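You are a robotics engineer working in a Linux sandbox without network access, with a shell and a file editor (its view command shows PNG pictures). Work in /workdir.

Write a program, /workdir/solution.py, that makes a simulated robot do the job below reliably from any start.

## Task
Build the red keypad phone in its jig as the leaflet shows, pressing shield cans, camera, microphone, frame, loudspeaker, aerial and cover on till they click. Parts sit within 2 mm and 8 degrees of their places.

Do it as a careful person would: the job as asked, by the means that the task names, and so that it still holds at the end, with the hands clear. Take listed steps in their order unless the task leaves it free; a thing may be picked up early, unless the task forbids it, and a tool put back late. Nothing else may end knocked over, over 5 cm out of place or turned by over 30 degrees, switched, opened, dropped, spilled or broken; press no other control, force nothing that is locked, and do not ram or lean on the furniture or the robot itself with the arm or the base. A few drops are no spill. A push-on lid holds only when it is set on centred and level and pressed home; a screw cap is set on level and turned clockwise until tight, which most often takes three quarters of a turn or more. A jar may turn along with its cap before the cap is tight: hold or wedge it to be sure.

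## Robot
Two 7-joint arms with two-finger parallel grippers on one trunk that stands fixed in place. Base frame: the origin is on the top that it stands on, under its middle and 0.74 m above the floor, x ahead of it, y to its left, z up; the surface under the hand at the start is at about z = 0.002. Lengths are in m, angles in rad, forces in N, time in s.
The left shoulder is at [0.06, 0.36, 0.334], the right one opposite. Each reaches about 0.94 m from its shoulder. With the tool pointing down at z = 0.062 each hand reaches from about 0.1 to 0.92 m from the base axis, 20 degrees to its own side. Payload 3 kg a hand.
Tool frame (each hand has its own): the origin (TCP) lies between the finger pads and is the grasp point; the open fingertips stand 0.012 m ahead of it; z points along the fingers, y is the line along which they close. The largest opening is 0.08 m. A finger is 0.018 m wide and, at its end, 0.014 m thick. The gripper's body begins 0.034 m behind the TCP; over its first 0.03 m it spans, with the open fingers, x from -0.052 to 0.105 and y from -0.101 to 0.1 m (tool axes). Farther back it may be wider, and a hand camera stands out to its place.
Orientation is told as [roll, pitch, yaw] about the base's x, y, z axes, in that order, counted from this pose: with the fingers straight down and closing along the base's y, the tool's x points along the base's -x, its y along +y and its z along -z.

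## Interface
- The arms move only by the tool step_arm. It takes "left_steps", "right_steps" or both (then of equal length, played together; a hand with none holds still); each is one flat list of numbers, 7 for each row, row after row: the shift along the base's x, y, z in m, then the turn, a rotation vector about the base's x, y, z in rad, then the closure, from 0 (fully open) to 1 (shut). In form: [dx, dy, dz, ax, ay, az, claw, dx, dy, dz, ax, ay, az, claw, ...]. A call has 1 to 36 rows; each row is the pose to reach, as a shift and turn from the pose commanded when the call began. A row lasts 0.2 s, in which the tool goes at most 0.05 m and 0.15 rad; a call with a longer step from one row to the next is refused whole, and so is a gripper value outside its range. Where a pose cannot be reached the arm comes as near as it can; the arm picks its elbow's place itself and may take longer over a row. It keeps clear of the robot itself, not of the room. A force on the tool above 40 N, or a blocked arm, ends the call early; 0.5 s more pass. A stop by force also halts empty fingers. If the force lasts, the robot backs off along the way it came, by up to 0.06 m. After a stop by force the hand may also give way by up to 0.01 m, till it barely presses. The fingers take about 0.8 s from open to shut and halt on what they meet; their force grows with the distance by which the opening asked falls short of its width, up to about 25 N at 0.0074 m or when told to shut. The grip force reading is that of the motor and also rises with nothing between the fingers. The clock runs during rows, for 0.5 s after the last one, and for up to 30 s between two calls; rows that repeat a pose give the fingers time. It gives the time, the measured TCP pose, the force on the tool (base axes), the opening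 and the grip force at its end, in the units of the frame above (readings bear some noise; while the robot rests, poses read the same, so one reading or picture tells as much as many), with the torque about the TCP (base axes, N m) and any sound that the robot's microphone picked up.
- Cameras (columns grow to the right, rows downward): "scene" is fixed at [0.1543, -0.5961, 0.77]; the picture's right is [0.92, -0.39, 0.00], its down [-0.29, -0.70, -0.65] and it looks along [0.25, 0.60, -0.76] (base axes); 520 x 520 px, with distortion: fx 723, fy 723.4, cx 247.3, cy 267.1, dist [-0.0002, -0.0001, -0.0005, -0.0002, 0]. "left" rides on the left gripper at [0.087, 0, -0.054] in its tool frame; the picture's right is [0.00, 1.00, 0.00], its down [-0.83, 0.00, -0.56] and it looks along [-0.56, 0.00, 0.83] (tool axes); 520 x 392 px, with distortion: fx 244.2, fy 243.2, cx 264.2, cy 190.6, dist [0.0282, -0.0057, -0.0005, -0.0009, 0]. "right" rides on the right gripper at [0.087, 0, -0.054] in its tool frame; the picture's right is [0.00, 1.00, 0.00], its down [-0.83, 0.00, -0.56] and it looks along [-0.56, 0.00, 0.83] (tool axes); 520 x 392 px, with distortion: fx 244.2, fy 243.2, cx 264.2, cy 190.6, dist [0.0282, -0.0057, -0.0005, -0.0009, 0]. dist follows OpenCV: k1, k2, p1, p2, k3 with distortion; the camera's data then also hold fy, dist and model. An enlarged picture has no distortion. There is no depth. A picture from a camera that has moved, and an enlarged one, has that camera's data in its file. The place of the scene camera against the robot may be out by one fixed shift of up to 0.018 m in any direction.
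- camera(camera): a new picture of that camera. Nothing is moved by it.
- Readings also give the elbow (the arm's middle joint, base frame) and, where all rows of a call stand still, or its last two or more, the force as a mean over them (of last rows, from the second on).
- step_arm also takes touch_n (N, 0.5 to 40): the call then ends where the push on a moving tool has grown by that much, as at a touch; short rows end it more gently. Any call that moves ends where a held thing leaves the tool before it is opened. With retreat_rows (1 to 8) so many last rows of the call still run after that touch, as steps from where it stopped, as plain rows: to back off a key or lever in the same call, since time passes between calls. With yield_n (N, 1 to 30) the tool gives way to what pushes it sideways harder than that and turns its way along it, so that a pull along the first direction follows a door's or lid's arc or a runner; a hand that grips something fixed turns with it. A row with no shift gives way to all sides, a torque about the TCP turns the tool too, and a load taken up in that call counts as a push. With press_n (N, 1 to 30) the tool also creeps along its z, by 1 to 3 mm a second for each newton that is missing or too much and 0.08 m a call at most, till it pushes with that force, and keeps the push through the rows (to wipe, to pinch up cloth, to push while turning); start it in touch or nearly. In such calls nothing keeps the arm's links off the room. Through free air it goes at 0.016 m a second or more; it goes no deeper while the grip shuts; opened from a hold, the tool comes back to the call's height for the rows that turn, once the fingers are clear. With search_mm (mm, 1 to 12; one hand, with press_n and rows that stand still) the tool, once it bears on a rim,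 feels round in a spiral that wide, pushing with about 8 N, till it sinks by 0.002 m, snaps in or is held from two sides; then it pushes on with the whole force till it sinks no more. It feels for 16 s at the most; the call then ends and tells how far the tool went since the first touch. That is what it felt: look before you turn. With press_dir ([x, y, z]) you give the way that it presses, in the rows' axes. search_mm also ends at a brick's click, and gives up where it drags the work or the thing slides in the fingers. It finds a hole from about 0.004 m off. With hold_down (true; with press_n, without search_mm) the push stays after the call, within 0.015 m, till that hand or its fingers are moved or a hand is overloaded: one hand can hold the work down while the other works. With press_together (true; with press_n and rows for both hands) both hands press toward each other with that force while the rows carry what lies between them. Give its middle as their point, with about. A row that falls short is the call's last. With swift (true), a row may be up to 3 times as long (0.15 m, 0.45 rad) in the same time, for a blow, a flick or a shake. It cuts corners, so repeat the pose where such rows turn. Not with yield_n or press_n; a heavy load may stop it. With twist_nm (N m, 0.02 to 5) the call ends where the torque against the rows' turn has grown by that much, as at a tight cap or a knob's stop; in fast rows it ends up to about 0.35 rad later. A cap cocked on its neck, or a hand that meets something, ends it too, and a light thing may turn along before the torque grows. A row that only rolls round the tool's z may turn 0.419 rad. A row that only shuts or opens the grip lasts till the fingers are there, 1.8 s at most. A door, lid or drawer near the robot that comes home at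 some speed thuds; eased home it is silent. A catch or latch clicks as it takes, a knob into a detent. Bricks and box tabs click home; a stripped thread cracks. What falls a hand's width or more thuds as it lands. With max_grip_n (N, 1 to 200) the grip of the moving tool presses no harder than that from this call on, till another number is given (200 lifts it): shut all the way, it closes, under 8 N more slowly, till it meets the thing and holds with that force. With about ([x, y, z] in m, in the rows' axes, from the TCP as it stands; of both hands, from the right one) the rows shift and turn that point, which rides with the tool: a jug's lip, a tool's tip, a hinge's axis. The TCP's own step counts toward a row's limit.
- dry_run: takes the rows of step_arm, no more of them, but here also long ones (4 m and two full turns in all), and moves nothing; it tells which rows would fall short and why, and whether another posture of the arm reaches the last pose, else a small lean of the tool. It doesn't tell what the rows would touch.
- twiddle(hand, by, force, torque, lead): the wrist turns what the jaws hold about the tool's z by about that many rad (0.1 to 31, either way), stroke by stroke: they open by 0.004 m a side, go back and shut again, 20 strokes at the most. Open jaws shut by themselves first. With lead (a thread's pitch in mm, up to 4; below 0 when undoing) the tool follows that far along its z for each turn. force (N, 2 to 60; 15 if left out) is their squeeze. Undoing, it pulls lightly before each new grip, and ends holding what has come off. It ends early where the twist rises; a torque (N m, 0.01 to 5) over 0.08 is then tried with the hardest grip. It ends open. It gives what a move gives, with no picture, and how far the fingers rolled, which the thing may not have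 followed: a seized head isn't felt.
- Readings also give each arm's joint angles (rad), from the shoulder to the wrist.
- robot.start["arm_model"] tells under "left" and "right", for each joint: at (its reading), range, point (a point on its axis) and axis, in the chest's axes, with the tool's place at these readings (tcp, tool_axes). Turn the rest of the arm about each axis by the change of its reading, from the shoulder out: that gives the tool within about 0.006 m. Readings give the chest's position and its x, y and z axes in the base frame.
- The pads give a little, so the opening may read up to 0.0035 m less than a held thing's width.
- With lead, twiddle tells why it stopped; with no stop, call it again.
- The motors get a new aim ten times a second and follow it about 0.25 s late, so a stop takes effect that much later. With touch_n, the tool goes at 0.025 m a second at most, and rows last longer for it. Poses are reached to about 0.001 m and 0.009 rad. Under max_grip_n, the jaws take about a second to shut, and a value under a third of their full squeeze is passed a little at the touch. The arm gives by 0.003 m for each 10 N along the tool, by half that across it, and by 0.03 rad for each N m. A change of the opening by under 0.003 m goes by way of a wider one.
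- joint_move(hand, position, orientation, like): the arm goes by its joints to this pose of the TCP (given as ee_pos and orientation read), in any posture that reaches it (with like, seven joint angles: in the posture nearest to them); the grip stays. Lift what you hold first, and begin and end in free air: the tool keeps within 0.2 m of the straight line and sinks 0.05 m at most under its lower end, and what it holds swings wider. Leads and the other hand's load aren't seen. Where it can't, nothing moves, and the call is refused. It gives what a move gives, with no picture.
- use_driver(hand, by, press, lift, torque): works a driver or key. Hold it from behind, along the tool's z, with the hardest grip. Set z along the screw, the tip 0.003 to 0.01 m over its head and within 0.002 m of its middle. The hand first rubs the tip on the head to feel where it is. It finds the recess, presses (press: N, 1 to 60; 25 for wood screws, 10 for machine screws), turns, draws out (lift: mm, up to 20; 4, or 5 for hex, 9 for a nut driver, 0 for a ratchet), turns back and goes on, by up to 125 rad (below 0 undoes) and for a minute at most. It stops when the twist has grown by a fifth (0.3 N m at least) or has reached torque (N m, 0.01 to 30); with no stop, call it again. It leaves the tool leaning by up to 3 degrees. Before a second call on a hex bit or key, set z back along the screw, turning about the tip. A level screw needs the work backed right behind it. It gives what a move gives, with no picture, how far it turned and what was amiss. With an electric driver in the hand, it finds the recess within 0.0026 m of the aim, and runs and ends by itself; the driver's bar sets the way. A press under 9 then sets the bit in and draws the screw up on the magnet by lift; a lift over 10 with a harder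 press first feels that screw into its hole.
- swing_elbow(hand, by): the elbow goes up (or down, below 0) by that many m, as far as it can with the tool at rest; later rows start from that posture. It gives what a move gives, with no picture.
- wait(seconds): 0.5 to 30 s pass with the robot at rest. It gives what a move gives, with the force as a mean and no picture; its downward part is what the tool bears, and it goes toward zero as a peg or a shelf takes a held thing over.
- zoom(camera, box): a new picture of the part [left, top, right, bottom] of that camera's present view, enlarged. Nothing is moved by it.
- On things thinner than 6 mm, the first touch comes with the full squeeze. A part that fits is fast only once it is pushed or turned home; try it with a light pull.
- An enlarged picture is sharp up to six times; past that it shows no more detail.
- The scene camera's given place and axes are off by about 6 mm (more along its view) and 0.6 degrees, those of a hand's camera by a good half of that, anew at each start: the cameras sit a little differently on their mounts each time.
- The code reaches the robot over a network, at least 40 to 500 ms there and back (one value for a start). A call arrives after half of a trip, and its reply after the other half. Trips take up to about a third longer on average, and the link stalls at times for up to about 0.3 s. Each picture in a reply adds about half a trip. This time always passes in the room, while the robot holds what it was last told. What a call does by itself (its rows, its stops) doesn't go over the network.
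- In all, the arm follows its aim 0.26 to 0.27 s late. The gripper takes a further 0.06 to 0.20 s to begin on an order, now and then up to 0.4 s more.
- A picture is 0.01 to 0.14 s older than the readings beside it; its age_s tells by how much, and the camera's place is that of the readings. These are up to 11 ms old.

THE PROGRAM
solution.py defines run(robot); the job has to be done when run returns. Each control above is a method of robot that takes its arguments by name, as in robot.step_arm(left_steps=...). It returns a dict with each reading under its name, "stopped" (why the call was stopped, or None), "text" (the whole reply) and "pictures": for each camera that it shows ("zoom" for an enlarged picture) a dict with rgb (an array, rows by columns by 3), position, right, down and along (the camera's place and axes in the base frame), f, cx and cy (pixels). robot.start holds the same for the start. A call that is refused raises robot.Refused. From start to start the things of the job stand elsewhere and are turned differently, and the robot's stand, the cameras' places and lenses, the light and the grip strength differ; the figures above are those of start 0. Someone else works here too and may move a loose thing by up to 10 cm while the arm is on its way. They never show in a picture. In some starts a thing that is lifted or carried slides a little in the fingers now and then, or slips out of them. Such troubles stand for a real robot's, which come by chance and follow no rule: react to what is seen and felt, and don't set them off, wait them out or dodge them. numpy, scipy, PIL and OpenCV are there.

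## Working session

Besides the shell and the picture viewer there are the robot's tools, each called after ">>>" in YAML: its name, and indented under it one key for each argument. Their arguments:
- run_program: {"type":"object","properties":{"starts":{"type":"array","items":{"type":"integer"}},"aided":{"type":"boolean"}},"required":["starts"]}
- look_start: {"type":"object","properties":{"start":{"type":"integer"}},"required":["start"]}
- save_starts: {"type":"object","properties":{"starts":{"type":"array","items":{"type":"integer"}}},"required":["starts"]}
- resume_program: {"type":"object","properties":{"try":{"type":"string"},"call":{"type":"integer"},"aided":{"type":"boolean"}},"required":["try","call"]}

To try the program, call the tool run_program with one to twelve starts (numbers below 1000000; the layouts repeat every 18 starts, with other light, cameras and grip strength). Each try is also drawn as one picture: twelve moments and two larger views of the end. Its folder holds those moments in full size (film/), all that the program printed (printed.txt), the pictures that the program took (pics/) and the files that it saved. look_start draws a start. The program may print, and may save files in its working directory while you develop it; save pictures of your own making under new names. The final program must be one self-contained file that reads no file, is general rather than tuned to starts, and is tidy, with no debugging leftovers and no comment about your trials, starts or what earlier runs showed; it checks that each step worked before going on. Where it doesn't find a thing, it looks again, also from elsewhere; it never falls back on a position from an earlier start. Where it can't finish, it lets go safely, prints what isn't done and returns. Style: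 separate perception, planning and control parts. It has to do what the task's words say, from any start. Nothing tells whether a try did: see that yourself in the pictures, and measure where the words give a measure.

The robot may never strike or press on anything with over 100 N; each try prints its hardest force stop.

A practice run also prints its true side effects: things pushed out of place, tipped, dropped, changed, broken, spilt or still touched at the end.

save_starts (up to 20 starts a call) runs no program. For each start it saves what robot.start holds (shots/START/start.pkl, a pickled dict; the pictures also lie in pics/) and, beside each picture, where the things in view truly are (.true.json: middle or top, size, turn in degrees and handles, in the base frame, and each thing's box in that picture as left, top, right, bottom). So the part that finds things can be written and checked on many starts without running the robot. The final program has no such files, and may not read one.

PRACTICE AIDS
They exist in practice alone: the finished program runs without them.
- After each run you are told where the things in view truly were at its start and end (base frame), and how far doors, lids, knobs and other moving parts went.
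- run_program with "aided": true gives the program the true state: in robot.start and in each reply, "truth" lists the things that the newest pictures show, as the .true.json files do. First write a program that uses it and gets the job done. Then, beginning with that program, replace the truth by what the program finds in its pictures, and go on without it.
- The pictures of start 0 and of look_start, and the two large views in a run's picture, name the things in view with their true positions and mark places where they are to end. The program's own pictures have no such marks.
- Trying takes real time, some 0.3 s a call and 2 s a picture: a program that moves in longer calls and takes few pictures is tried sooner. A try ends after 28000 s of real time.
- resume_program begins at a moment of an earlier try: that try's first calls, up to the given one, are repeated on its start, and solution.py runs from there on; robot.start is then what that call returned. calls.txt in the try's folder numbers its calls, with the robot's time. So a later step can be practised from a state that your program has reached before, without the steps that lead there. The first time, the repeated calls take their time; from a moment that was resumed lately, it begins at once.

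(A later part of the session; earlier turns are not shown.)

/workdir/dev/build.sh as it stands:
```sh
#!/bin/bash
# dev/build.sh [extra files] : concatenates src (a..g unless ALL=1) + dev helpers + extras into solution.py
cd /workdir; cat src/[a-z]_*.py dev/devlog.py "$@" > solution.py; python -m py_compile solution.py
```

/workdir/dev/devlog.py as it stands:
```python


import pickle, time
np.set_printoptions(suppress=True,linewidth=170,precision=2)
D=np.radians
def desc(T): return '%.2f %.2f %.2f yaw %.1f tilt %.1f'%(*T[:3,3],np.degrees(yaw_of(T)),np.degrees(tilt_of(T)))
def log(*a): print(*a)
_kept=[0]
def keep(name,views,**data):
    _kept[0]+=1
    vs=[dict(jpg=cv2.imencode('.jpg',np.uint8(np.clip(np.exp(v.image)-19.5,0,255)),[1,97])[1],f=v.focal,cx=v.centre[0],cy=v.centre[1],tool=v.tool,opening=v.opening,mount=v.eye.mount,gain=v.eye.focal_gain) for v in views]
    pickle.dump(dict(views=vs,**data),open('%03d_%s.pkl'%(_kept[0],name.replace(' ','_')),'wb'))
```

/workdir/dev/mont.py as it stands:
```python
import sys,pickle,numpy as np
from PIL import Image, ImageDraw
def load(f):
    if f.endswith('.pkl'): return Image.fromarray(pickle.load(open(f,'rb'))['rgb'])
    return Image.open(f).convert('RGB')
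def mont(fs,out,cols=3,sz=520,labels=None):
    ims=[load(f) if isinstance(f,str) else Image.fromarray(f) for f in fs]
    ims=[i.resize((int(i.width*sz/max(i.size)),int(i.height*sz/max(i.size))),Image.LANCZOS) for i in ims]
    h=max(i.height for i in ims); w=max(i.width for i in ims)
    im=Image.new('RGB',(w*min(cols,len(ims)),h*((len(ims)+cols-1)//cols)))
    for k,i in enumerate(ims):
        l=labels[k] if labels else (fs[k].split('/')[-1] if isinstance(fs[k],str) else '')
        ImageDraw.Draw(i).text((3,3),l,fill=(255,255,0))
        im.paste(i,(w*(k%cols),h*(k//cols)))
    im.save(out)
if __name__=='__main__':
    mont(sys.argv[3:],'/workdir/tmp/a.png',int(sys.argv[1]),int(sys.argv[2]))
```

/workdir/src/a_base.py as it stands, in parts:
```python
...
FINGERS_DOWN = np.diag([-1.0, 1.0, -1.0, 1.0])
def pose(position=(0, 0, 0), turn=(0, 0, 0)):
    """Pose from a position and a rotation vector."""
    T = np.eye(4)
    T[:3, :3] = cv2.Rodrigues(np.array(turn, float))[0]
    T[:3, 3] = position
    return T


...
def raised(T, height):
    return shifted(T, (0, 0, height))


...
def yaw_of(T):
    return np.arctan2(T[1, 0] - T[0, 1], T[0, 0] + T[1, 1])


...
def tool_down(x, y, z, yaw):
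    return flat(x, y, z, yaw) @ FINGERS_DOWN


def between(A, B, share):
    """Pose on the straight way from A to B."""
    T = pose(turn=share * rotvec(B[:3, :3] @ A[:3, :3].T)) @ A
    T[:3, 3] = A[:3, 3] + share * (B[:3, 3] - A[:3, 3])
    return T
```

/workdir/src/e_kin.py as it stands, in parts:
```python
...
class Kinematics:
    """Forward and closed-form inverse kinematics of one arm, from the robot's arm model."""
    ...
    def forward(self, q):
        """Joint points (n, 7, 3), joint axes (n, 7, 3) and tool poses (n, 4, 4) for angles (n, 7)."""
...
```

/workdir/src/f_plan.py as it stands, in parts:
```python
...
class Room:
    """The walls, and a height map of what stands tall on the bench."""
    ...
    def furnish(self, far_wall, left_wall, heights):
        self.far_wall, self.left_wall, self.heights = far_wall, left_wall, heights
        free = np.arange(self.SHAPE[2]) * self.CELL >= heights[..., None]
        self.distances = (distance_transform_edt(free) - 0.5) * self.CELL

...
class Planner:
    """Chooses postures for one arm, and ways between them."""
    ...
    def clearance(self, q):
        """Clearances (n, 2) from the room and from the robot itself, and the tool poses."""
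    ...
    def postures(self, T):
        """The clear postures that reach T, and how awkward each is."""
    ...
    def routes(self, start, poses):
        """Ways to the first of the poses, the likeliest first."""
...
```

```bash
cd /workdir && cat runs/028_start0/printed.txt | cut -c1-260; ls runs/028_start0 | head -40; sed -n '150,180p' runs/028_start0/calls.txt
```

```text
calibrated right 9 ('314.99 20.10 2.00 yaw -90.0 tilt 0.0', 'sup 0.84') [ 2.64 -1.28 -1.13] [ 2.66 -3.91 -0.81] 1.0032 [0.17 0.17 0.21]
calibrated left 9 ('315.15 19.98 2.00 yaw -90.1 tilt 0.0', 'sup 0.83') [ 0.52  1.15 -5.21] [ 0.08 -1.58  5.94] 0.9996 [0.23 0.17 0.19]
== front shell clock 69.2
  plan front shell 536.20 315.81 2.00 yaw -115.3 tilt 0.0 direct ('left', 0, 'cost 0.4 open 59 turn 0', '0.00 0.00 13.80 yaw 90.0 tilt 0.0')
   steep ['0.57', '0.18'] -0.43 0.05 0.00 yaw -0.0 tilt 0.0
   found 536.20 316.10 2.51 yaw -115.3 tilt 0.5 sup 0.79 like 0.98
  plan front shell 536.20 316.10 2.51 yaw -115.3 tilt 0.5 direct ('left', 0, 'cost 0.4 open 59 turn 0', '0.00 0.00 13.80 yaw 90.0 tilt 0.0')
   before grip [-0.05  0.48  0.  ] sup 0.81 F -0.3
   held [-0.2   0.28 -0.1 ] [ 0.19  0.13 -0.2 ] sup 0.82 w 53.40
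   held [-0.04  0.49  0.27] [-0.89  0.22  1.  ] sup 0.80 w 53.60
   release at [0. 0. 0.] F 1.8
   RESULT front shell [-0.17  0.34  0.7 ] [ 0.05 -0.48 -0.22] misfit 0.53 0.97 sup 0.80 like 0.98
== earpiece clock 121.1
  plan earpiece 329.49 -62.47 13.10 yaw -90.9 tilt 0.0 direct ('left', 0, 'cost 4.0 open 20 turn 0', '0.00 -4.80 12.90 yaw -90.0 tilt 0.0')
   steep ['0.86', '0.07', '0.05'] -0.37 0.41 0.00 yaw 179.7 tilt 0.0
   found 330.22 -62.04 14.33 yaw -91.4 tilt 2.2 sup 0.91 like 1.00
  plan earpiece 330.22 -62.04 14.33 yaw -91.4 tilt 2.2 direct ('left', 0, 'cost 4.0 open 20 turn 0', '0.00 -4.80 12.90 yaw 90.0 tilt 0.0')
   before grip [-0.2  -0.07 -0.  ] sup 0.90 F 0.5
   held [-0.24  0.01  0.6 ] [-0.25 -0.48 -0.37] sup 0.89 w 14.40
   held [ 0.  0. -0.] [ 0.49 -0.02  0.4 ] sup 0.93 w 14.40
   release at [-0.    0.    3.65] F 0.5
   host front shell -0.20 0.14 -0.15 yaw -0.0 tilt 0.0 sup 0.78 vis 0.53 z 12.55
   RESULT earpiece [-0.19 -0.23  0.64] [-0.34 -0.51  0.67] misfit 0.35 0.72 sup 0.87 like 0.96
== display clock 149.7
  plan display 266.88 240.54 13.10 yaw -118.3 tilt 0.0 direct ('left', 1, 'cost 7.2 open 64 turn 0', '0.00 0.00 13.00 yaw 0.0 tilt 0.0')
   steep ['0.78', '0.11', '0.06'] 0.44 0.23 0.00 yaw -0.1 tilt 0.0
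   found 266.93 240.30 14.53 yaw -118.3 tilt 0.3 sup 0.85 like 0.97
  plan display 266.93 240.30 14.53 yaw -118.3 tilt 0.3 direct ('left', 1, 'cost 7.2 open 64 turn 0', '0.00 0.00 13.00 yaw 0.0 tilt 0.0')
   before grip [ 0.14 -0.1  -0.  ] sup 0.78 F 0.0
   held [ 0.57 -0.14 -0.34] [ 0.28  0.27 -0.07] sup 0.77 w 58.30
refused it found no way there; nothing moved
refused it found no way there; nothing moved
refused it found no way there; nothing moved
refused it found no way there; nothing moved
the left hand finds no way
  plan display 266.24 239.76 41.68 yaw -118.4 tilt 0.0 direct ('left', 1, 'cost 7.1 open 64 turn 0', '0.00 0.00 13.00 yaw 0.0 tilt 0.0')
   steep ['0.05', '0.05'] 0.18 35.31 -0.30 yaw 179.7 tilt 0.0
  plan display 266.23 239.94 13.10 yaw -118.3 tilt 0.0 direct ('left', 1, 'cost 7.2 open 64 turn 0', '0.00 0.00 13.00 yaw 0.0 tilt 0.0')
   steep ['0.80', '0.12', '0.07'] -0.34 0.14 0.00 yaw -0.0 tilt 0.0
   found 266.74 240.28 14.57 yaw -118.3 tilt 0.4 sup 0.88 like 0.97
  plan display 266.74 240.28 14.57 yaw -118.3 tilt 0.4 direct ('left', 1, 'cost 7.2 open 64 turn 0', '0.00 0.00 13.00 yaw 0.0 tilt 0.0')
   before grip [-0.06  0.09 -0.  ] sup 0.79 F -0.1
   held [ 0.34 -0.07 -0.19] [-0.06  0.42 -0.13] sup 0.76 w 58.50
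refused it found no way there; nothing moved
refused it found no way there; nothing moved
refused it found no way there; nothing moved
refused it found no way there; nothing moved
the left hand finds no way
  plan display 266.78 240.21 41.89 yaw -118.4 tilt 0.0 direct ('left', 1, 'cost 7.1 open 64 turn 0', '0.00 0.00 13.00 yaw 0.0 tilt 0.0')
   steep ['0.05', '0.04'] 0.53 35.23 -0.18 yaw -180.0 tilt 0.0
  plan display 266.77 240.20 13.10 yaw -118.4 tilt 0.0 direct ('left', 1, 'cost 7.2 open 64 turn 0', '0.00 0.00 13.00 yaw 0.0 tilt 0.0')
   steep ['0.82', '0.12', '0.07'] -0.09 0.24 0.00 yaw 0.0 tilt 0.0
   found 267.08 240.36 14.47 yaw -118.4 tilt 0.2 sup 0.89 like 0.97
  plan display 267.08 240.36 14.47 yaw -118.4 tilt 0.2 direct ('left', 1, 'cost 7.2 open 64 turn 0', '0.00 0.00 13.00 yaw 0.0 tilt 0.0')
   before grip [-0.03 -0.32 -0.  ] sup 0.82 F 0.6
   held [ 0.2  -0.38 -0.02] [ 0.2   0.42 -0.11] sup 0.77 w 58.60
refused it found no way there; nothing moved
refused it found no way there; nothing moved
refused it found no way there; nothing moved
refused it found no way there; nothing moved
the left hand finds no way
  plan display 266.38 240.25 41.97 yaw -118.6 tilt 0.0 direct ('left', 1, 'cost 7.1 open 64 turn 0', '0.00 0.00 13.00 yaw 0.0 tilt 0.0')
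   steep ['0.05', '0.04'] 0.19 35.46 -0.16 yaw 179.4 tilt 0.0
  plan display 266.72 240.09 13.10 yaw -118.4 tilt 0.0 direct ('left', 1, 'cost 7.2 open 64 turn 0', '0.00 0.00 13.00 yaw 0.0 tilt 0.0')
   steep ['0.79', '0.12', '0.06'] -0.42 -0.11 0.00 yaw -0.1 tilt 0.0
   found 266.42 239.84 13.69 yaw -118.6 tilt 0.3 sup 0.77 like 0.96
  plan display 266.42 239.84 13.69 yaw -118.6 tilt 0.3 direct ('left', 1, 'cost 7.2 open 64 turn 0', '0.00 0.00 13.00 yaw 0.0 tilt 0.0')
   before grip [-0.09 -0.    0.  ] sup 0.86 F -0.1
   held [-0.27  0.26  0.18] [ 0.25  0.49 -0.14] sup 0.75 w 58.40
refused it found no way there; nothing moved
refused it found no way there; nothing moved
refused it found no way there; nothing moved
refused it found no way there; nothing moved
the left hand finds no way
  plan display 266.60 240.46 42.78 yaw -118.7 tilt 0.0 direct ('left', 1, 'cost 7.2 open 64 turn 0', '0.00 0.00 13.00 yaw 0.0 tilt 0.0')
   steep ['0.04', '0.04'] 2.02 38.41 -0.25 yaw -0.1 tilt 0.0
  plan display 266.71 240.49 13.10 yaw -118.6 tilt 0.0 direct ('left', 1, 'cost 7.2 open 64 turn 0', '0.00 0.00 13.00 yaw 0.0 tilt 0.0')
   steep ['0.80', '0.12', '0.06'] -0.21 0.45 0.00 yaw 0.0 tilt 0.0
   found 267.26 240.63 14.27 yaw -118.5 tilt 0.1 sup 0.90 like 0.97
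  plan display 267.26 240.63 14.27 yaw -118.5 tilt 0.1 direct ('left', 1, 'cost 7.2 open 64 turn 0', '0.00 0.00 13.00 yaw 0.0 tilt 0.0')
   before grip [ 0.33 -0.1  -0.  ] sup 0.85 F 0.7
   held [ 0.4   0.44 -0.16] [ 0.5   0.29 -0.06] sup 0.77 w 58.40
refused it found no way there; nothing moved
refused it found no way there; nothing moved
refused it found no way there; nothing moved
refused it found no way there; nothing moved
the left hand finds no way
  plan display 266.84 240.71 42.06 yaw -118.6 tilt 0.2 direct ('left', 1, 'cost 7.1 open 64 turn 0', '0.00 0.00 13.00 yaw 0.0 tilt 0.0')
   steep ['0.05', '0.05'] 0.41 35.35 -0.42 yaw 179.5 tilt 0.2
  plan display 267.16 240.72 13.10 yaw -118.5 tilt 0.0 direct ('left', 1, 'cost 7.2 open 64 turn 0', '0.00 0.00 13.00 yaw 0.0 tilt 0.0')
   steep ['0.79', '0.12', '0.07'] -0.38 -0.04 0.00 yaw 0.0 tilt 0.0
   found 266.88 240.44 13.61 yaw -118.7 tilt 0.2 sup 0.77 like 0.96
  plan display 266.88 240.44 13.61 yaw -118.7 tilt 0.2 direct ('left', 1, 'cost 7.2 open 64 turn 0', '0.00 0.00 13.00 yaw 0.0 tilt 0.0')
   before grip [ 0.15 -0.15  0.  ] sup 0.85 F -0.9
   held [-0.12 -0.09  0.22] [0.59 0.43 0.05] sup 0.76 w 58.60
refused it found no way there; nothing moved
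refused it found no way there; nothing moved
refused it found no way there; nothing moved
refused it found no way there; nothing moved
the left hand finds no way
refused it found no way there; nothing moved
refused it found no way there; nothing moved
Traceback (most recent call last):
  File "solution.py", line 2073, in run
    builder.arms.park(hand)
    ~~~~~~~~~~~~~~~~~^^^^^^
  File "solution.py", line 1732, in park
    hand.go(T)
    ~~~~~~~^^^
  File "solution.py", line 1658, in go
    raise Trouble(f"the {self.side} hand finds no way")
<run_path>.Trouble: the left hand finds no way
001_calibration_right.pkl
002_calibration_left.pkl
003_found_front_shell.pkl
004_held_front_shell.pkl
005_held_front_shell.pkl
006_set_front_shell.pkl
007_found_earpiece.pkl
008_held_earpiece.pkl
009_held_earpiece.pkl
010_set_earpiece.pkl
011_found_display.pkl
012_held_display.pkl
013_missing_display.pkl
014_found_display.pkl
015_held_display.pkl
016_missing_display.pkl
017_found_display.pkl
018_held_display.pkl
019_missing_display.pkl
020_found_display.pkl
021_held_display.pkl
022_missing_display.pkl
023_found_display.pkl
024_held_display.pkl
025_missing_display.pkl
026_found_display.pkl
027_held_display.pkl
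calls.txt
film
film.png
pics
printed.txt
solution.py
150 155.7 s joint_move
151 155.7 s zoom
152 158.1 s joint_move
153 158.2 s zoom
154 159.5 s joint_move
155 160.5 s step_arm
156 161.7 s joint_move
157 162.7 s joint_move
158 162.7 s zoom
159 163.7 s joint_move
160 164.6 s joint_move
161 164.7 s zoom
162 164.8 s zoom
163 167.2 s step_arm
164 168.2 s joint_move
165 169.4 s joint_move
166 169.5 s zoom
167 171.1 s step_arm
168 174.8 s joint_move
169 175.8 s joint_move
170 177.1 s joint_move
171 178.8 s joint_move
172 178.9 s zoom
173 180.7 s joint_move
174 180.8 s zoom
175 180.9 s zoom
176 181.0 s zoom
177 181.0 s zoom
178 181.1 s zoom
179 187.8 s joint_move
180 187.9 s zoom
```

```bash
cd /workdir && cat > tmp/r.py <<'EOF'
def run(robot):
    import os
    print(os.getcwd(), os.path.exists('/workdir/shots/0/start.pkl'))
    r = robot.wait(seconds=0.5)
    print({k: v for k, v in r.items() if k.startswith('left') or k in ('clock',)})
    p0, o0, q0 = np.array(r['left_ee_pos']), np.array(r['left_orientation']), r['left_joint angles']
    def jm(p, o, like=None, back=True):
        try:
            kw = {} if like is None else dict(like=list(like))
            r = robot.joint_move(hand='left', position=list(map(float, p)), orientation=list(map(float, o)), **kw)
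            print('ok ', np.round(p, 3), np.round(o, 2), like is not None, r['left_joint angles'], r['stopped'], r['clock'])
            if back:
                jm(p0, o0, q0, False)
        except robot.Refused as e:
            print('REF', np.round(p, 3), np.round(o, 2), like is not None, e)
    for d in [(0, 0, .02), (0, 0, .1), (.02, 0, 0), (0, -.02, 0), (0, -.05, 0), (.03, -.1, 0), (.05, 0, 0), (.1, 0, 0)]:
        jm(p0 + d, o0, q0)
    jm(p0, o0 + [0, 0, .3], q0)
    jm(p0, o0 + [0, 0, .8], q0)
    jm([.332, .02, .055], [0, 0, -1.57], q0)
    jm([.332, .02, .055], [0, 0, -1.57])
    jm([.332, .02, .055], [0, 0, 0])
EOF
cat src/a_base.py tmp/r.py > solution.py
```

```text
(no output)
```

>>> resume_program:
  try: "runs/028_start0"
  call: 166
  aided: true

```text
start 0: the program ran to its end; ended at 197 s after 24 calls; force stops 0; side effects: kp display is still touched; picture: runs/029_start0/film.png
truly, at the start (base frame, m): front shell middle [0.536, 0.316, 0.006], turned -115.0 degrees; keypad middle [0.234, 0.167, 0.015], turned -111.0 degrees; display middle [0.267, 0.24, 0.015], turned -118.0 degrees; earpiece middle [0.33, -0.062, 0.015], turned -91.0 degrees; circuit board middle [0.3, 0.315, 0.015], turned -112.0 degrees; vibration motor middle [0.282, -0.153, 0.015], turned -91.0 degrees; earphone jack middle [0.281, -0.197, 0.016], turned -91.0 degrees; torch module middle [0.236, -0.058, 0.016], turned -91.0 degrees; sim card middle [0.233, -0.184, 0.013], turned -91.0 degrees; phone battery middle [0.421, -0.309, 0.006], turned 176.0 degrees; large shield can middle [0.353, -0.278, 0.003], turned -134.0 degrees; small shield can middle [0.328, -0.156, 0.012], turned -91.0 degrees; phone camera middle [0.327, -0.198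, 0.016], turned -91.0 degrees; microphone middle [0.284, -0.057, 0.014], turned -91.0 degrees; inner frame middle [0.44, 0.156, 0.005], turned -2.0 degrees; round loudspeaker middle [0.283, -0.103, 0.016], turned -91.0 degrees
truly, at the end (base frame, m): front shell middle [0.315, 0.02, 0.016], turned -90.0 degrees; keypad middle [0.234, 0.167, 0.015], turned -111.0 degrees; display middle [0.267, 0.24, 0.042], turned -118.0 degrees; earpiece middle [0.37, 0.02, 0.015], turned -89.0 degrees; circuit board middle [0.3, 0.315, 0.015], turned -112.0 degrees; torch module middle [0.236, -0.058, 0.016], turned -91.0 degrees; microphone middle [0.284, -0.057, 0.014], turned -91.0 degrees; inner frame middle [0.439, 0.155, 0.005], turned -4.0 degrees; ribbed parts mat middle [0.267, 0.24, 0.008], turned -114.0 degrees; small parts mat middle [0.283, -0.127, 0.008], turned -91.0 degrees; microscope head middle [0.315, -0.735, 0.054], turned -6.0 degrees; gooseneck light middle [0.275, -0.454, 0.048], turned -90.0 degrees; microscope base middle [0.345, -0.595, 0.019], turned -90.0 degrees; pillar middle [0.395, -0.445, 0.086], turned -90.0 degrees; gooseneck light middle [0.335, -0.454, 0.048], turned -90.0 degrees
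86]}
ok  [0.266 0.24  0.075] [ 0.    0.   -2.06] True [1.203, 0.246, -0.864, 2.73, -2.501, -0.309, 0.812] None 171.7
ok  [0.266 0.24  0.055] [ 0.    0.   -2.06] True [0.99, 0.279, -0.686, 2.747, -2.356, -0.246, 0.63] None 172.9
ok  [0.266 0.24  0.155] [ 0.    0.   -2.06] True [2.262, 0.269, -1.908, 2.716, -2.655, -0.569, 0.998] None 175.7
ok  [0.266 0.24  0.055] [ 0.    0.   -2.06] True [0.988, 0.279, -0.688, 2.749, -2.347, -0.246, 0.616] None 178.5
ok  [0.287 0.24  0.055] [ 0.    0.   -2.06] True [0.974, 0.319, -0.696, 2.691, -2.346, -0.286, 0.604] None 179.5
ok  [0.266 0.24  0.055] [ 0.    0.   -2.06] True [0.993, 0.279, -0.695, 2.752, -2.342, -0.246, 0.613] None 180.4
ok  [0.266 0.22  0.055] [ 0.    0.   -2.06] True [1.086, 0.305, -0.71, 2.719, -2.328, -0.271, 0.679] None 181.3
ok  [0.266 0.24  0.055] [ 0.    0.   -2.06] True [1.002, 0.278, -0.703, 2.752, -2.34, -0.25, 0.609] None 182.2
ok  [0.266 0.19  0.055] [ 0.    0.   -2.06] True [1.22, 0.351, -0.738, 2.663, -2.304, -0.316, 0.777] None 183.4
ok  [0.266 0.24  0.055] [ 0.    0.   -2.06] True [0.998, 0.281, -0.707, 2.756, -2.321, -0.248, 0.585] None 184.6
ok  [0.296 0.14  0.055] [ 0.    0.   -2.06] True [1.299, 0.473, -0.721, 2.47, -2.337, -0.429, 0.953] None 185.8
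ok  [0.266 0.24  0.055] [ 0.    0.   -2.06] True [0.979, 0.276, -0.677, 2.749, -2.363, -0.246, 0.634] None 187.1
ok  [0.316 0.24  0.055] [ 0.    0.   -2.06] True [0.949, 0.379, -0.7, 2.599, -2.358, -0.342, 0.609] None 188.1
ok  [0.266 0.24  0.055] [ 0.    0.   -2.06] True [0.988, 0.278, -0.688, 2.751, -2.347, -0.246, 0.618] None 189.1
ok  [0.367 0.24  0.055] [ 0.    0.   -2.06] True [0.923, 0.482, -0.723, 2.452, -2.334, -0.438, 0.578] None 190.4
ok  [0.266 0.24  0.055] [ 0.    0.   -2.06] True [1.011, 0.279, -0.714, 2.758, -2.325, -0.248, 0.592] None 191.8
ok  [0.266 0.24  0.055] [ 0.    0.   -1.76] True [1.079, 0.291, -0.801, 2.777, -2.224, -0.26, 0.773] None 192.8
ok  [0.266 0.24  0.055] [ 0.    0.   -2.06] True [1.016, 0.283, -0.721, 2.758, -2.311, -0.25, 0.581] None 193.8
ok  [0.266 0.24  0.055] [ 0.    0.   -1.26] True [1.187, 0.307, -0.939, 2.822, -2.051, -0.279, 1.066] None 195.3
ok  [0.266 0.24  0.055] [ 0.    0.   -2.06] True [1.047, 0.286, -0.754, 2.761, -2.29, -0.255, 0.559] None 196.7
REF [0.332 0.02  0.055] [ 0.    0.   -1.57] True it found no way there; nothing moved
REF [0.332 0.02  0.055] [ 0.    0.   -1.57] False it found no way there; nothing moved
REF [0.332 0.02  0.055] [0 0 0] False it found no way there; nothing moved
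```

```bash
cd /workdir && head -c 900 runs/029_start0/printed.txt; cat > tmp/t.py <<'EOF'
exec(open('/workdir/dev/lib.py').read())
st=pickle.load(open('/workdir/shots/0/start.pkl','rb'))
chest=np.eye(4); chest[:3,3]=1000*np.array(st['chest position'])
K=Kinematics(st['arm_model']['left'],chest); room=Room(); room.furnish(740,545,np.zeros(room.SHAPE[:2]))
P=Planner(K,room,chest[:3,3])
print(K.limits)
q0=np.array([0.99, 0.279, -0.686, 2.747, -2.356, -0.246, 0.63])
T=tool_down(332,20,55,-np.pi/2)
for way in P.routes(q0,[T]):
    print('way')
    a=q0
    for q in way:
        qs=a+np.linspace(0,1,40)[:,None]*(q-a); tools=K.forward(qs)[2]
        print(q,'tilt',np.degrees(np.arccos(-tools[:,2,2].clip(-1,1))).max(),'zmin',tools[:,2,3].min(),'zmax',tools[:,2,3].max()); a=q
EOF
python tmp/t.py
```

```text
/workdir/runs/029_start0 True
{'clock': 170.6, 'left_ee_pos': [0.2665, 0.2404, 0.0551], 'left_orientation': [0.0, 0.002, -2.065], 'left_contact_force': [-1.4, 0.1, -0.7], 'left_mean force': [0.1, -0.01, -0.01], 'left_torque': [-0.01, 0.0, -0.02], 'left_width': 0.0584, 'left_grasp_force': 9.4, 'left_joint angles': [0.986, 0.278, -0.681, 2.745, -2.368, -0.246, 0.644], 'left_elbow': [0.1839, 0.263, 0.6186]}
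ok  [0.266 0.24  0.075] [ 0.    0.   -2.06] True [1.203, 0.246, -0.864, 2.73, -2.501, -0.309, 0.812] None 171.7
ok  [0.266 0.24  0.055] [ 0.    0.   -2.06] True [0.99, 0.279, -0.686, 2.747, -2.356, -0.246, 0.63] None 172.9
ok  [0.266 0.24  0.155] [ 0.    0.   -2.06] True [2.262, 0.269, -1.908, 2.716, -2.655, -0.569, 0.998] None 175.7
ok  [0.266 0.24  0.055] [ 0.    0.   -2.06] True [0.988, 0.279, -0.688, 2.749, -2.347, -0.246, 0.616] None 178.5
ok  [0.287 0.24  0.055] [ 0.    0.   -2.06][[-2.86  2.86]
 [-1.73  1.73]
 [-2.86  2.86]
 [ 0.1   3.04]
 [-2.86  2.86]
 [-0.58  3.12]
 [-3.65  2.08]]
way
[ 0.01  0.09  0.51  2.98 -0.53  0.09 -0.94] tilt 6.805967561848996 zmin 51.35629455679123 zmax 59.666199021301736
[ 0.09  0.13  0.47  2.91 -0.5   0.13 -0.89] tilt 0.019495253997859334 zmin 59.001000611806546 zmax 59.05775133025293
[ 0.46  0.18  0.23  2.8  -0.24  0.17 -0.89] tilt 0.021927471216945167 zmin 58.91193013076884 zmax 59.00102759749467
[ 0.91  0.29 -0.01  2.59  0.01  0.26 -0.68] tilt 0.1412321377023407 zmin 54.99869268336715 zmax 59.00016077171614
way
[-0.06  0.08  0.59  2.98 -0.48  0.1  -0.99] tilt 7.161954999128589 zmin 51.61257516360638 zmax 62.527905569563245
[ 0.05  0.12  0.5   2.92 -0.45  0.13 -0.94] tilt 0.03748694408915875 zmin 61.63739993470233 zmax 61.861549442049295
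[ 0.26  0.16  0.37  2.83 -0.36  0.17 -0.84] tilt 0.04722064532884816 zmin 60.928753328669416 zmax 61.63797057145172
[ 0.6   0.31  0.24  2.59 -0.28  0.27 -0.47] tilt 0.16847786239613755 zmin 55.00013316697539 zmax 60.928753328669416
way
[ 0.62  0.18  0.1   2.79 -0.1   0.17 -0.99] tilt 9.614538470402275 zmin 51.59975183580542 zmax 59.32985630283736
[ 1.21  0.31 -0.26  2.58  0.3   0.27 -0.89] tilt 0.5606343146411327 zmin 54.10767901784834 zmax 58.999554515078785
way
[ 0.43  0.1   0.29  2.8  -0.12  0.25 -0.99] tilt 10.658699341713035 zmin 53.19376809092341 zmax 81.70920028514223
[ 0.29  0.35  0.5   2.56 -0.57  0.31 -0.26] tilt 0.8800277247223793 zmin 55.001565007692705 zmax 81.70920028514223
```

```bash
cd /workdir && cat > tmp/r.py <<'EOF'
def run(robot):
    st=pickle.load(open('/workdir/shots/0/start.pkl','rb'))
    chest=np.eye(4); chest[:3,3]=1000*np.array(st['chest position'])
    K=Kinematics(st['arm_model']['left'],chest); room=Room(); room.furnish(740,545,np.zeros(room.SHAPE[:2]))
    P=Planner(K,room,chest[:3,3])
    S=dict(r=robot.wait(seconds=0.5))
    def q_now(): return np.array(S['r']['left_joint angles'])
    def jm(q, T=None):
        T=K.forward(q)[2][0] if T is None else T
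        a=q_now(); qs=a+np.linspace(0,1,40)[:,None]*(q-a); cl,tools=P.clearance(qs)
        ref=[between(tools[0],tools[-1],s) for s in np.linspace(0,1,40)]
        dev=max(np.degrees(np.arccos(np.clip(A[:3,2]@B[:3,2],-1,1))) for A,B in zip(tools,ref))
        info='q %s tiltdev %.1f clear %s dq %.2f'%(q,dev,cl.min(0),np.abs(q-a).max())
        try:
            S['r']=robot.joint_move(hand='left',position=(T[:3,3]/1000).tolist(),orientation=Rotation.from_matrix((T@FINGERS_DOWN)[:3,:3]).as_euler('xyz').tolist(),like=q.tolist())
            print('ok ',info,q_now()); return True
        except robot.Refused as e:
            print('REF',info); return False
    q0=q_now(); T0=K.forward(q0)[2][0]
    # tilted targets
    for t in (0.1,0.25,0.6):
        T=raised(T0,40); T[:3,:3]=pose(turn=(0,t,0))[:3,:3]@T[:3,:3]
        qs=K.postures(T); 
        if jm(qs[np.linalg.norm(qs-q0,axis=1).argmin()]): jm(q0)
    goal=np.array([0.62,0.18,0.1,2.79,-0.1,0.17,-0.99])
    for s in (1,.75,.6,.5,.4,.3,.2):
        mid=q0+s*(goal-q0); Tm=K.forward(mid)[2][0]; T=tool_down(*Tm[:2,3],60,yaw_of(Tm@FINGERS_DOWN))
        qs=K.postures(T,720); q=qs[np.linalg.norm(qs-mid,axis=1).argmin()]
        if jm(q):
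            jm(goal); break
    print(robot.dry_run(left_steps=[.066,-.22,0,0,0,.5,.3])['text'])
EOF
dev/build.sh tmp/r.py
```

```text
(no output)
```

>>> resume_program:
  try: "runs/028_start0"
  call: 166
  aided: true

```text
start 0: the program ran to its end; ended at 178 s after 13 calls; force stops 0; side effects: kp display is still touched; picture: runs/030_start0/film.png
truly, at the start (base frame, m): front shell middle [0.536, 0.316, 0.006], turned -115.0 degrees; keypad middle [0.234, 0.167, 0.015], turned -111.0 degrees; display middle [0.267, 0.24, 0.015], turned -118.0 degrees; earpiece middle [0.33, -0.062, 0.015], turned -91.0 degrees; circuit board middle [0.3, 0.315, 0.015], turned -112.0 degrees; vibration motor middle [0.282, -0.153, 0.015], turned -91.0 degrees; earphone jack middle [0.281, -0.197, 0.016], turned -91.0 degrees; torch module middle [0.236, -0.058, 0.016], turned -91.0 degrees; sim card middle [0.233, -0.184, 0.013], turned -91.0 degrees; phone battery middle [0.421, -0.309, 0.006], turned 176.0 degrees; large shield can middle [0.353, -0.278, 0.003], turned -134.0 degrees; small shield can middle [0.328, -0.156, 0.012], turned -91.0 degrees; phone camera middle [0.327, -0.198, 0.016], turned -91.0 degrees; microphone middle [0.284, -0.057, 0.014], turned -91.0 degrees; inner frame middle [0.44, 0.156, 0.005], turned -2.0 degrees; round loudspeaker middle [0.283, -0.103, 0.016], turned -91.0 degrees
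truly, at the end (base frame, m): front shell middle [0.315, 0.02, 0.016], turned -90.0 degrees; keypad middle [0.234, 0.167, 0.015], turned -111.0 degrees; display middle [0.319, 0.135, 0.047], turned -112.0 degrees; earpiece middle [0.37, 0.02, 0.015], turned -89.0 degrees; circuit board middle [0.3, 0.315, 0.015], turned -112.0 degrees; torch module middle [0.236, -0.058, 0.016], turned -91.0 degrees; microphone middle [0.284, -0.057, 0.014], turned -91.0 degrees; inner frame middle [0.439, 0.155, 0.005], turned -4.0 degrees; back cover middle [0.393, -0.12, 0.008], turned -11.0 degrees; ribbed parts mat middle [0.267, 0.24, 0.008], turned -114.0 degrees; small parts mat middle [0.283, -0.127, 0.008], turned -91.0 degrees; leaflet middle [0.573, -0.141, 0.135], turned -65.0 degrees; microscope head middle [0.315, -0.735, 0.054], turned -6.0 degrees; gooseneck light middle [0.275, -0.454, 0.048], turned -90.0 degrees; microscope base middle [0.345, -0.595, 0.019], turned -90.0 degrees; pillar middle [0.395, -0.445, 0.086], turned -90.0 degrees
ok  q [ 1.19  0.26 -0.85  2.66 -2.62 -0.46  0.94] tiltdev 0.8 clear [69.41 36.61] dq 0.30 [ 1.19  0.26 -0.85  2.66 -2.62 -0.46  0.93]
ok  q [ 0.99  0.28 -0.68  2.75 -2.37 -0.25  0.64] tiltdev 0.8 clear [69.41 36.61] dq 0.29 [ 0.96  0.28 -0.65  2.74 -2.39 -0.24  0.67]
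ok  q [ 0.64  0.3  -0.28  2.54 -2.83 -0.57  1.15] tiltdev 2.0 clear [62.49 36.63] dq 0.48 [ 0.62  0.29 -0.25  2.54 -2.85 -0.57  1.17]
ok  q [ 0.99  0.28 -0.68  2.75 -2.37 -0.25  0.64] tiltdev 2.2 clear [61.73 36.61] dq 0.53 [ 1.    0.27 -0.7   2.75 -2.34 -0.24  0.61]
REF q [ 1.76 -0.95 -1.71  2.79 -0.82  1.19 -1.05] tiltdev 44.8 clear [-168.42   36.43] dq 1.66
REF q [ 0.62  0.18  0.1   2.79 -0.1   0.18 -0.99] tiltdev 9.5 clear [53.23 36.43] dq 2.24
REF q [ 0.42  0.2   0.24  2.76 -0.25  0.19 -0.96] tiltdev 9.2 clear [51.29 36.43] dq 2.09
REF q [ 0.3   0.19  0.34  2.78 -0.34  0.19 -0.93] tiltdev 8.5 clear [51.07 36.43] dq 2.00
REF q [ 0.23  0.18  0.4   2.81 -0.4   0.18 -0.92] tiltdev 7.9 clear [51.72 36.43] dq 1.94
ok  q [ 1.47  0.61 -0.96  2.45 -2.1  -0.57  0.83] tiltdev 1.4 clear [66.24 16.66] dq 0.48 [ 1.47  0.61 -0.96  2.45 -2.1  -0.57  0.82]
REF q [ 0.62  0.18  0.1   2.79 -0.1   0.17 -0.99] tiltdev 14.4 clear [36.31 17.58] dq 2.00
left hand would fall short: row 1 (row 1: joint 5, 6 at its end (1 is at the shoulder); short by 0.122 m and 0.262 rad; another posture of the arm reaches the last pose)
```

```bash
cd /workdir && python - <<'EOF'
s=open('tmp/r.py').read()
i=s.index("    # tilted targets")
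s=s[:i]+'''    goal=np.array([0.62,0.18,0.1,2.79,-0.1,0.17,-0.99])
    def go(a,b,d=0):
        if jm(b): return True
        if d>3: return False
        return go(a,(a+b)/2,d+1) and go((a+b)/2,b,d+1)
    print(go(q0,goal))
    print(go(q_now(),np.array([1.21,0.31,-0.26,2.58,0.3,0.27,-0.89])))
    # long moves on one branch
    for x,y,yaw in [(332,20,1.5),(550,330,-1.5),(332,20,2.5),(450,100,-1.5)]:
        for way in P.routes(q_now(),[tool_down(x,y,70,yaw)]):
            print('way',len(way))
            for q in way: go(q_now(),q)
            break
'''
open('tmp/r.py','w').write(s)
EOF
dev/build.sh tmp/r.py
```

```text
(no output)
```

>>> resume_program:
  try: "runs/028_start0"
  call: 166
  aided: true

```text
start 0: the program ran to its end; ended at 193 s after 12 calls; force stops 0; side effects: kp display is still touched; picture: runs/031_start0/film.png
truly, at the start (base frame, m): front shell middle [0.536, 0.316, 0.006], turned -115.0 degrees; keypad middle [0.234, 0.167, 0.015], turned -111.0 degrees; display middle [0.267, 0.24, 0.015], turned -118.0 degrees; earpiece middle [0.33, -0.062, 0.015], turned -91.0 degrees; circuit board middle [0.3, 0.315, 0.015], turned -112.0 degrees; vibration motor middle [0.282, -0.153, 0.015], turned -91.0 degrees; earphone jack middle [0.281, -0.197, 0.016], turned -91.0 degrees; torch module middle [0.236, -0.058, 0.016], turned -91.0 degrees; sim card middle [0.233, -0.184, 0.013], turned -91.0 degrees; phone battery middle [0.421, -0.309, 0.006], turned 176.0 degrees; large shield can middle [0.353, -0.278, 0.003], turned -134.0 degrees; small shield can middle [0.328, -0.156, 0.012], turned -91.0 degrees; phone camera middle [0.327, -0.198, 0.016], turned -91.0 degrees; microphone middle [0.284,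 -0.057, 0.014], turned -91.0 degrees; inner frame middle [0.44, 0.156, 0.005], turned -2.0 degrees; round loudspeaker middle [0.283, -0.103, 0.016], turned -91.0 degrees
truly, at the end (base frame, m): front shell middle [0.315, 0.02, 0.016], turned -90.0 degrees; keypad middle [0.234, 0.167, 0.015], turned -111.0 degrees; display middle [0.45, 0.1, 0.057], turned -86.0 degrees; earpiece middle [0.37, 0.02, 0.015], turned -89.0 degrees; circuit board middle [0.3, 0.315, 0.015], turned -112.0 degrees; torch module middle [0.236, -0.058, 0.016], turned -91.0 degrees; microphone middle [0.284, -0.057, 0.014], turned -91.0 degrees; inner frame middle [0.439, 0.155, 0.005], turned -4.0 degrees; back cover middle [0.393, -0.12, 0.008], turned -11.0 degrees; ribbed parts mat middle [0.267, 0.24, 0.008], turned -114.0 degrees; leaflet middle [0.625, -0.106, 0.135], turned -83.0 degrees; small parts mat middle [0.283, -0.127, 0.008], turned -91.0 degrees; microscope head middle [0.315, -0.735, 0.054], turned -6.0 degrees; gooseneck light middle [0.275, -0.454, 0.048], turned -90.0 degrees; microscope base middle [0.345, -0.595, 0.019], turned -90.0 degrees; pillar middle [0.395, -0.445, 0.086], turned -90.0 degrees
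REF q [ 0.62  0.18  0.1   2.79 -0.1   0.17 -0.99] tiltdev 9.6 clear [53.05 36.61] dq 2.27
REF q [ 0.8   0.23 -0.29  2.77 -1.23 -0.04 -0.17] tiltdev 2.8 clear [53.05 36.61] dq 1.13
ok  q [ 0.89  0.25 -0.49  2.76 -1.8  -0.14  0.24] tiltdev 0.7 clear [54.28 36.61] dq 0.57 [ 0.9   0.24 -0.5   2.78 -1.71 -0.13  0.14]
ok  q [ 0.8   0.23 -0.29  2.77 -1.23 -0.04 -0.17] tiltdev 0.5 clear [53.37 40.92] dq 0.48 [ 0.8   0.23 -0.28  2.77 -1.26 -0.03 -0.15]
ok  q [ 0.62  0.18  0.1   2.79 -0.1   0.17 -0.99] tiltdev 2.5 clear [54.71 49.05] dq 1.16 [ 0.62  0.18  0.1   2.79 -0.12  0.17 -0.97]
True
ok  q [ 1.21  0.31 -0.26  2.58  0.3   0.27 -0.89] tiltdev 0.6 clear [61.87 56.24] dq 0.59 [ 1.23  0.31 -0.28  2.58  0.32  0.28 -0.9 ]
True
way 2
ok  q [ 0.69  0.27  0.18  2.61 -0.18  0.27 -2.15] tiltdev 0.9 clear [64.33 55.17] dq 1.24 [ 0.72  0.27  0.15  2.61 -0.14  0.27 -2.17]
ok  q [ 0.05  0.36  0.73  2.56 -0.67  0.39 -3.4 ] tiltdev 1.8 clear [50.76 77.24] dq 1.24 [ 0.03  0.36  0.74  2.56 -0.69  0.39 -3.39]
way 1
ok  q [ 0.02  0.35  0.04  2.42 -0.03  0.38 -1.41] tiltdev 2.2 clear [ 50.71 122.92] dq 1.98 [-0.01  0.35  0.06  2.42 -0.07  0.38 -1.4 ]
way 1
ok  q [ 0.88  0.25  0.01  2.6  -0.01  0.29 -2.88] tiltdev 0.0 clear [50.7  69.66] dq 1.48 [ 0.83  0.25  0.06  2.6  -0.04  0.29 -2.85]
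way 1
ok  q [ 0.64  0.31 -0.05  2.49  0.04  0.34 -0.94] tiltdev 0.1 clear [62.66 72.12] dq 1.91 [ 0.62  0.3  -0.02  2.49  0.03  0.34 -0.94]
```

```bash
cd /workdir
python - <<'EOF'
import json,glob
for f in sorted(glob.glob('/workdir/shots/0/pics/*.true.json')):
    d=json.load(open(f))
    d=d if isinstance(d,list) else d.get('things',d)
    for t in d:
        if 'leaflet' in t['name'] or 'cover' in t['name'] or 'frame' in t['name']: print(f[-22:],t)
EOF
ls runs/028_start0/film runs/031_start0/film
```

```text
ics/000_left.true.json {'name': 'inner frame', 'centre': [0.44, 0.156, 0.005], 'size': [0.05, 0.124, 0.007], 'yaw': -2.0, 'tilt': 0, 'foot_top_z': [0.002, 0.009], 'box': [25, -7, 162, 57]}
cs/000_right.true.json {'name': 'inner frame', 'centre': [0.44, 0.156, 0.005], 'size': [0.05, 0.124, 0.007], 'yaw': -2.0, 'tilt': 0, 'foot_top_z': [0.002, 0.009], 'box': [488, -15, 538, 29]}
cs/000_scene.true.json {'name': 'inner frame', 'centre': [0.44, 0.156, 0.005], 'size': [0.05, 0.124, 0.007], 'yaw': -2.0, 'tilt': 0, 'foot_top_z': [0.002, 0.009], 'box': [204, 157, 262, 221]}
runs/028_start0/film:
00_0s.png
01_17s.png
02_38s.png
03_57s.png
04_92s.png
05_111s.png
06_141s.png
07_167s.png
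08_199s.png
09_233s.png
10_297s.png
11_336s.png

runs/031_start0/film:
00_169s.png
01_169s.png
02_181s.png
03_181s.png
04_181s.png
05_181s.png
06_193s.png
07_193s.png
08_193s.png
09_193s.png
10_193s.png
11_193s.png
```

View /workdir/runs/030_start0/film.png

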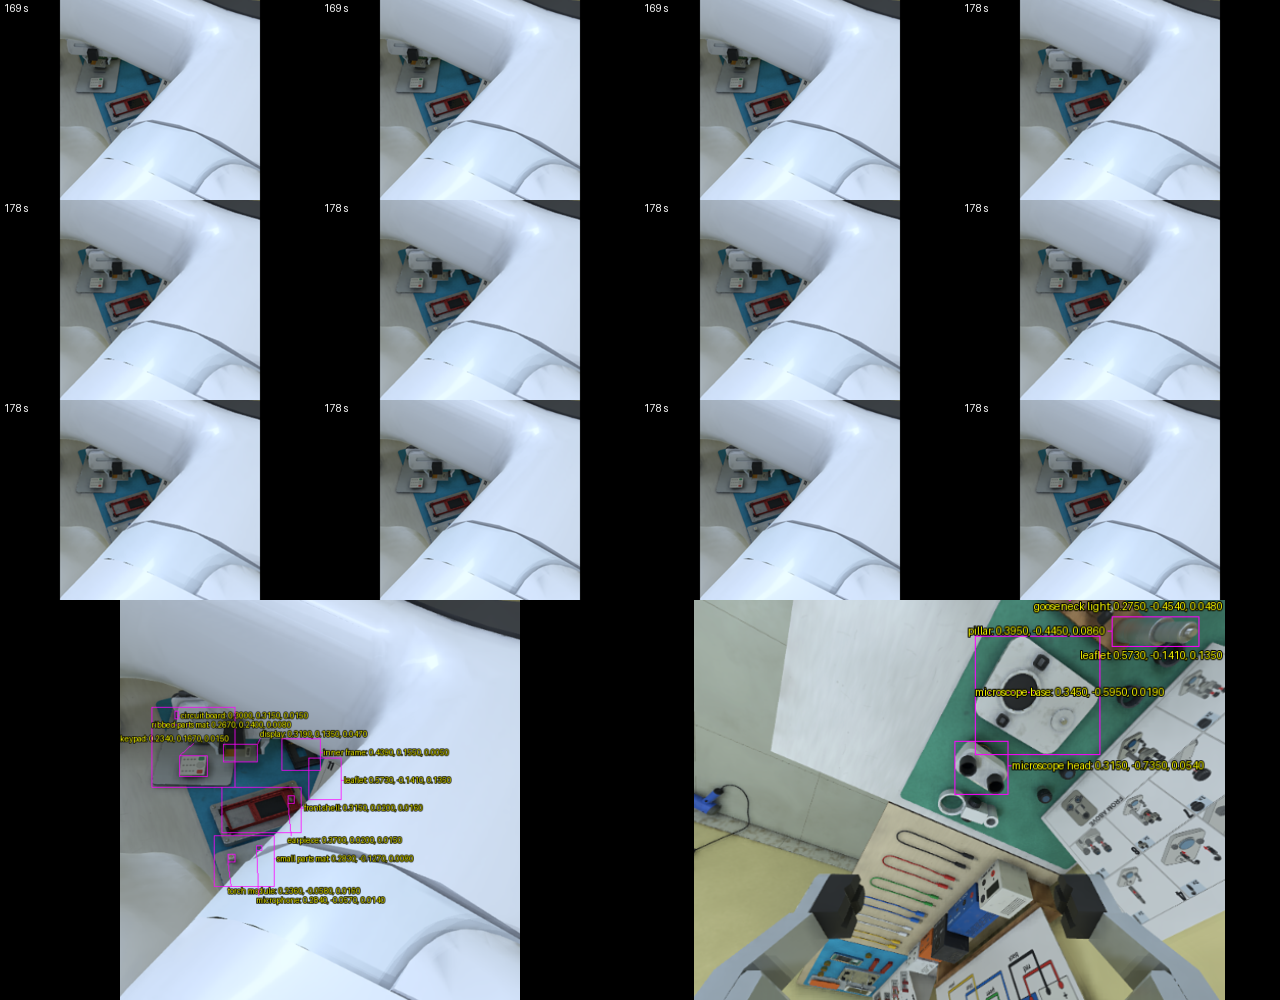

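```bash
cd /workdir && python - <<'EOF'
import pickle
s=pickle.load(open('surveys/0.pkl','rb'))
for n,t in s['truth'].items():
    if any(k in n for k in ('leaflet','cover','frame')): print(n,t)
EOF
python dev/mont.py 4 380 runs/028_start0/film/*.png
```

```text
inner frame {'name': 'inner frame', 'centre': [0.44, 0.156, 0.005], 'size': [0.05, 0.124, 0.007], 'yaw': -2.0, 'tilt': 0, 'foot_top_z': [0.002, 0.009]}
```

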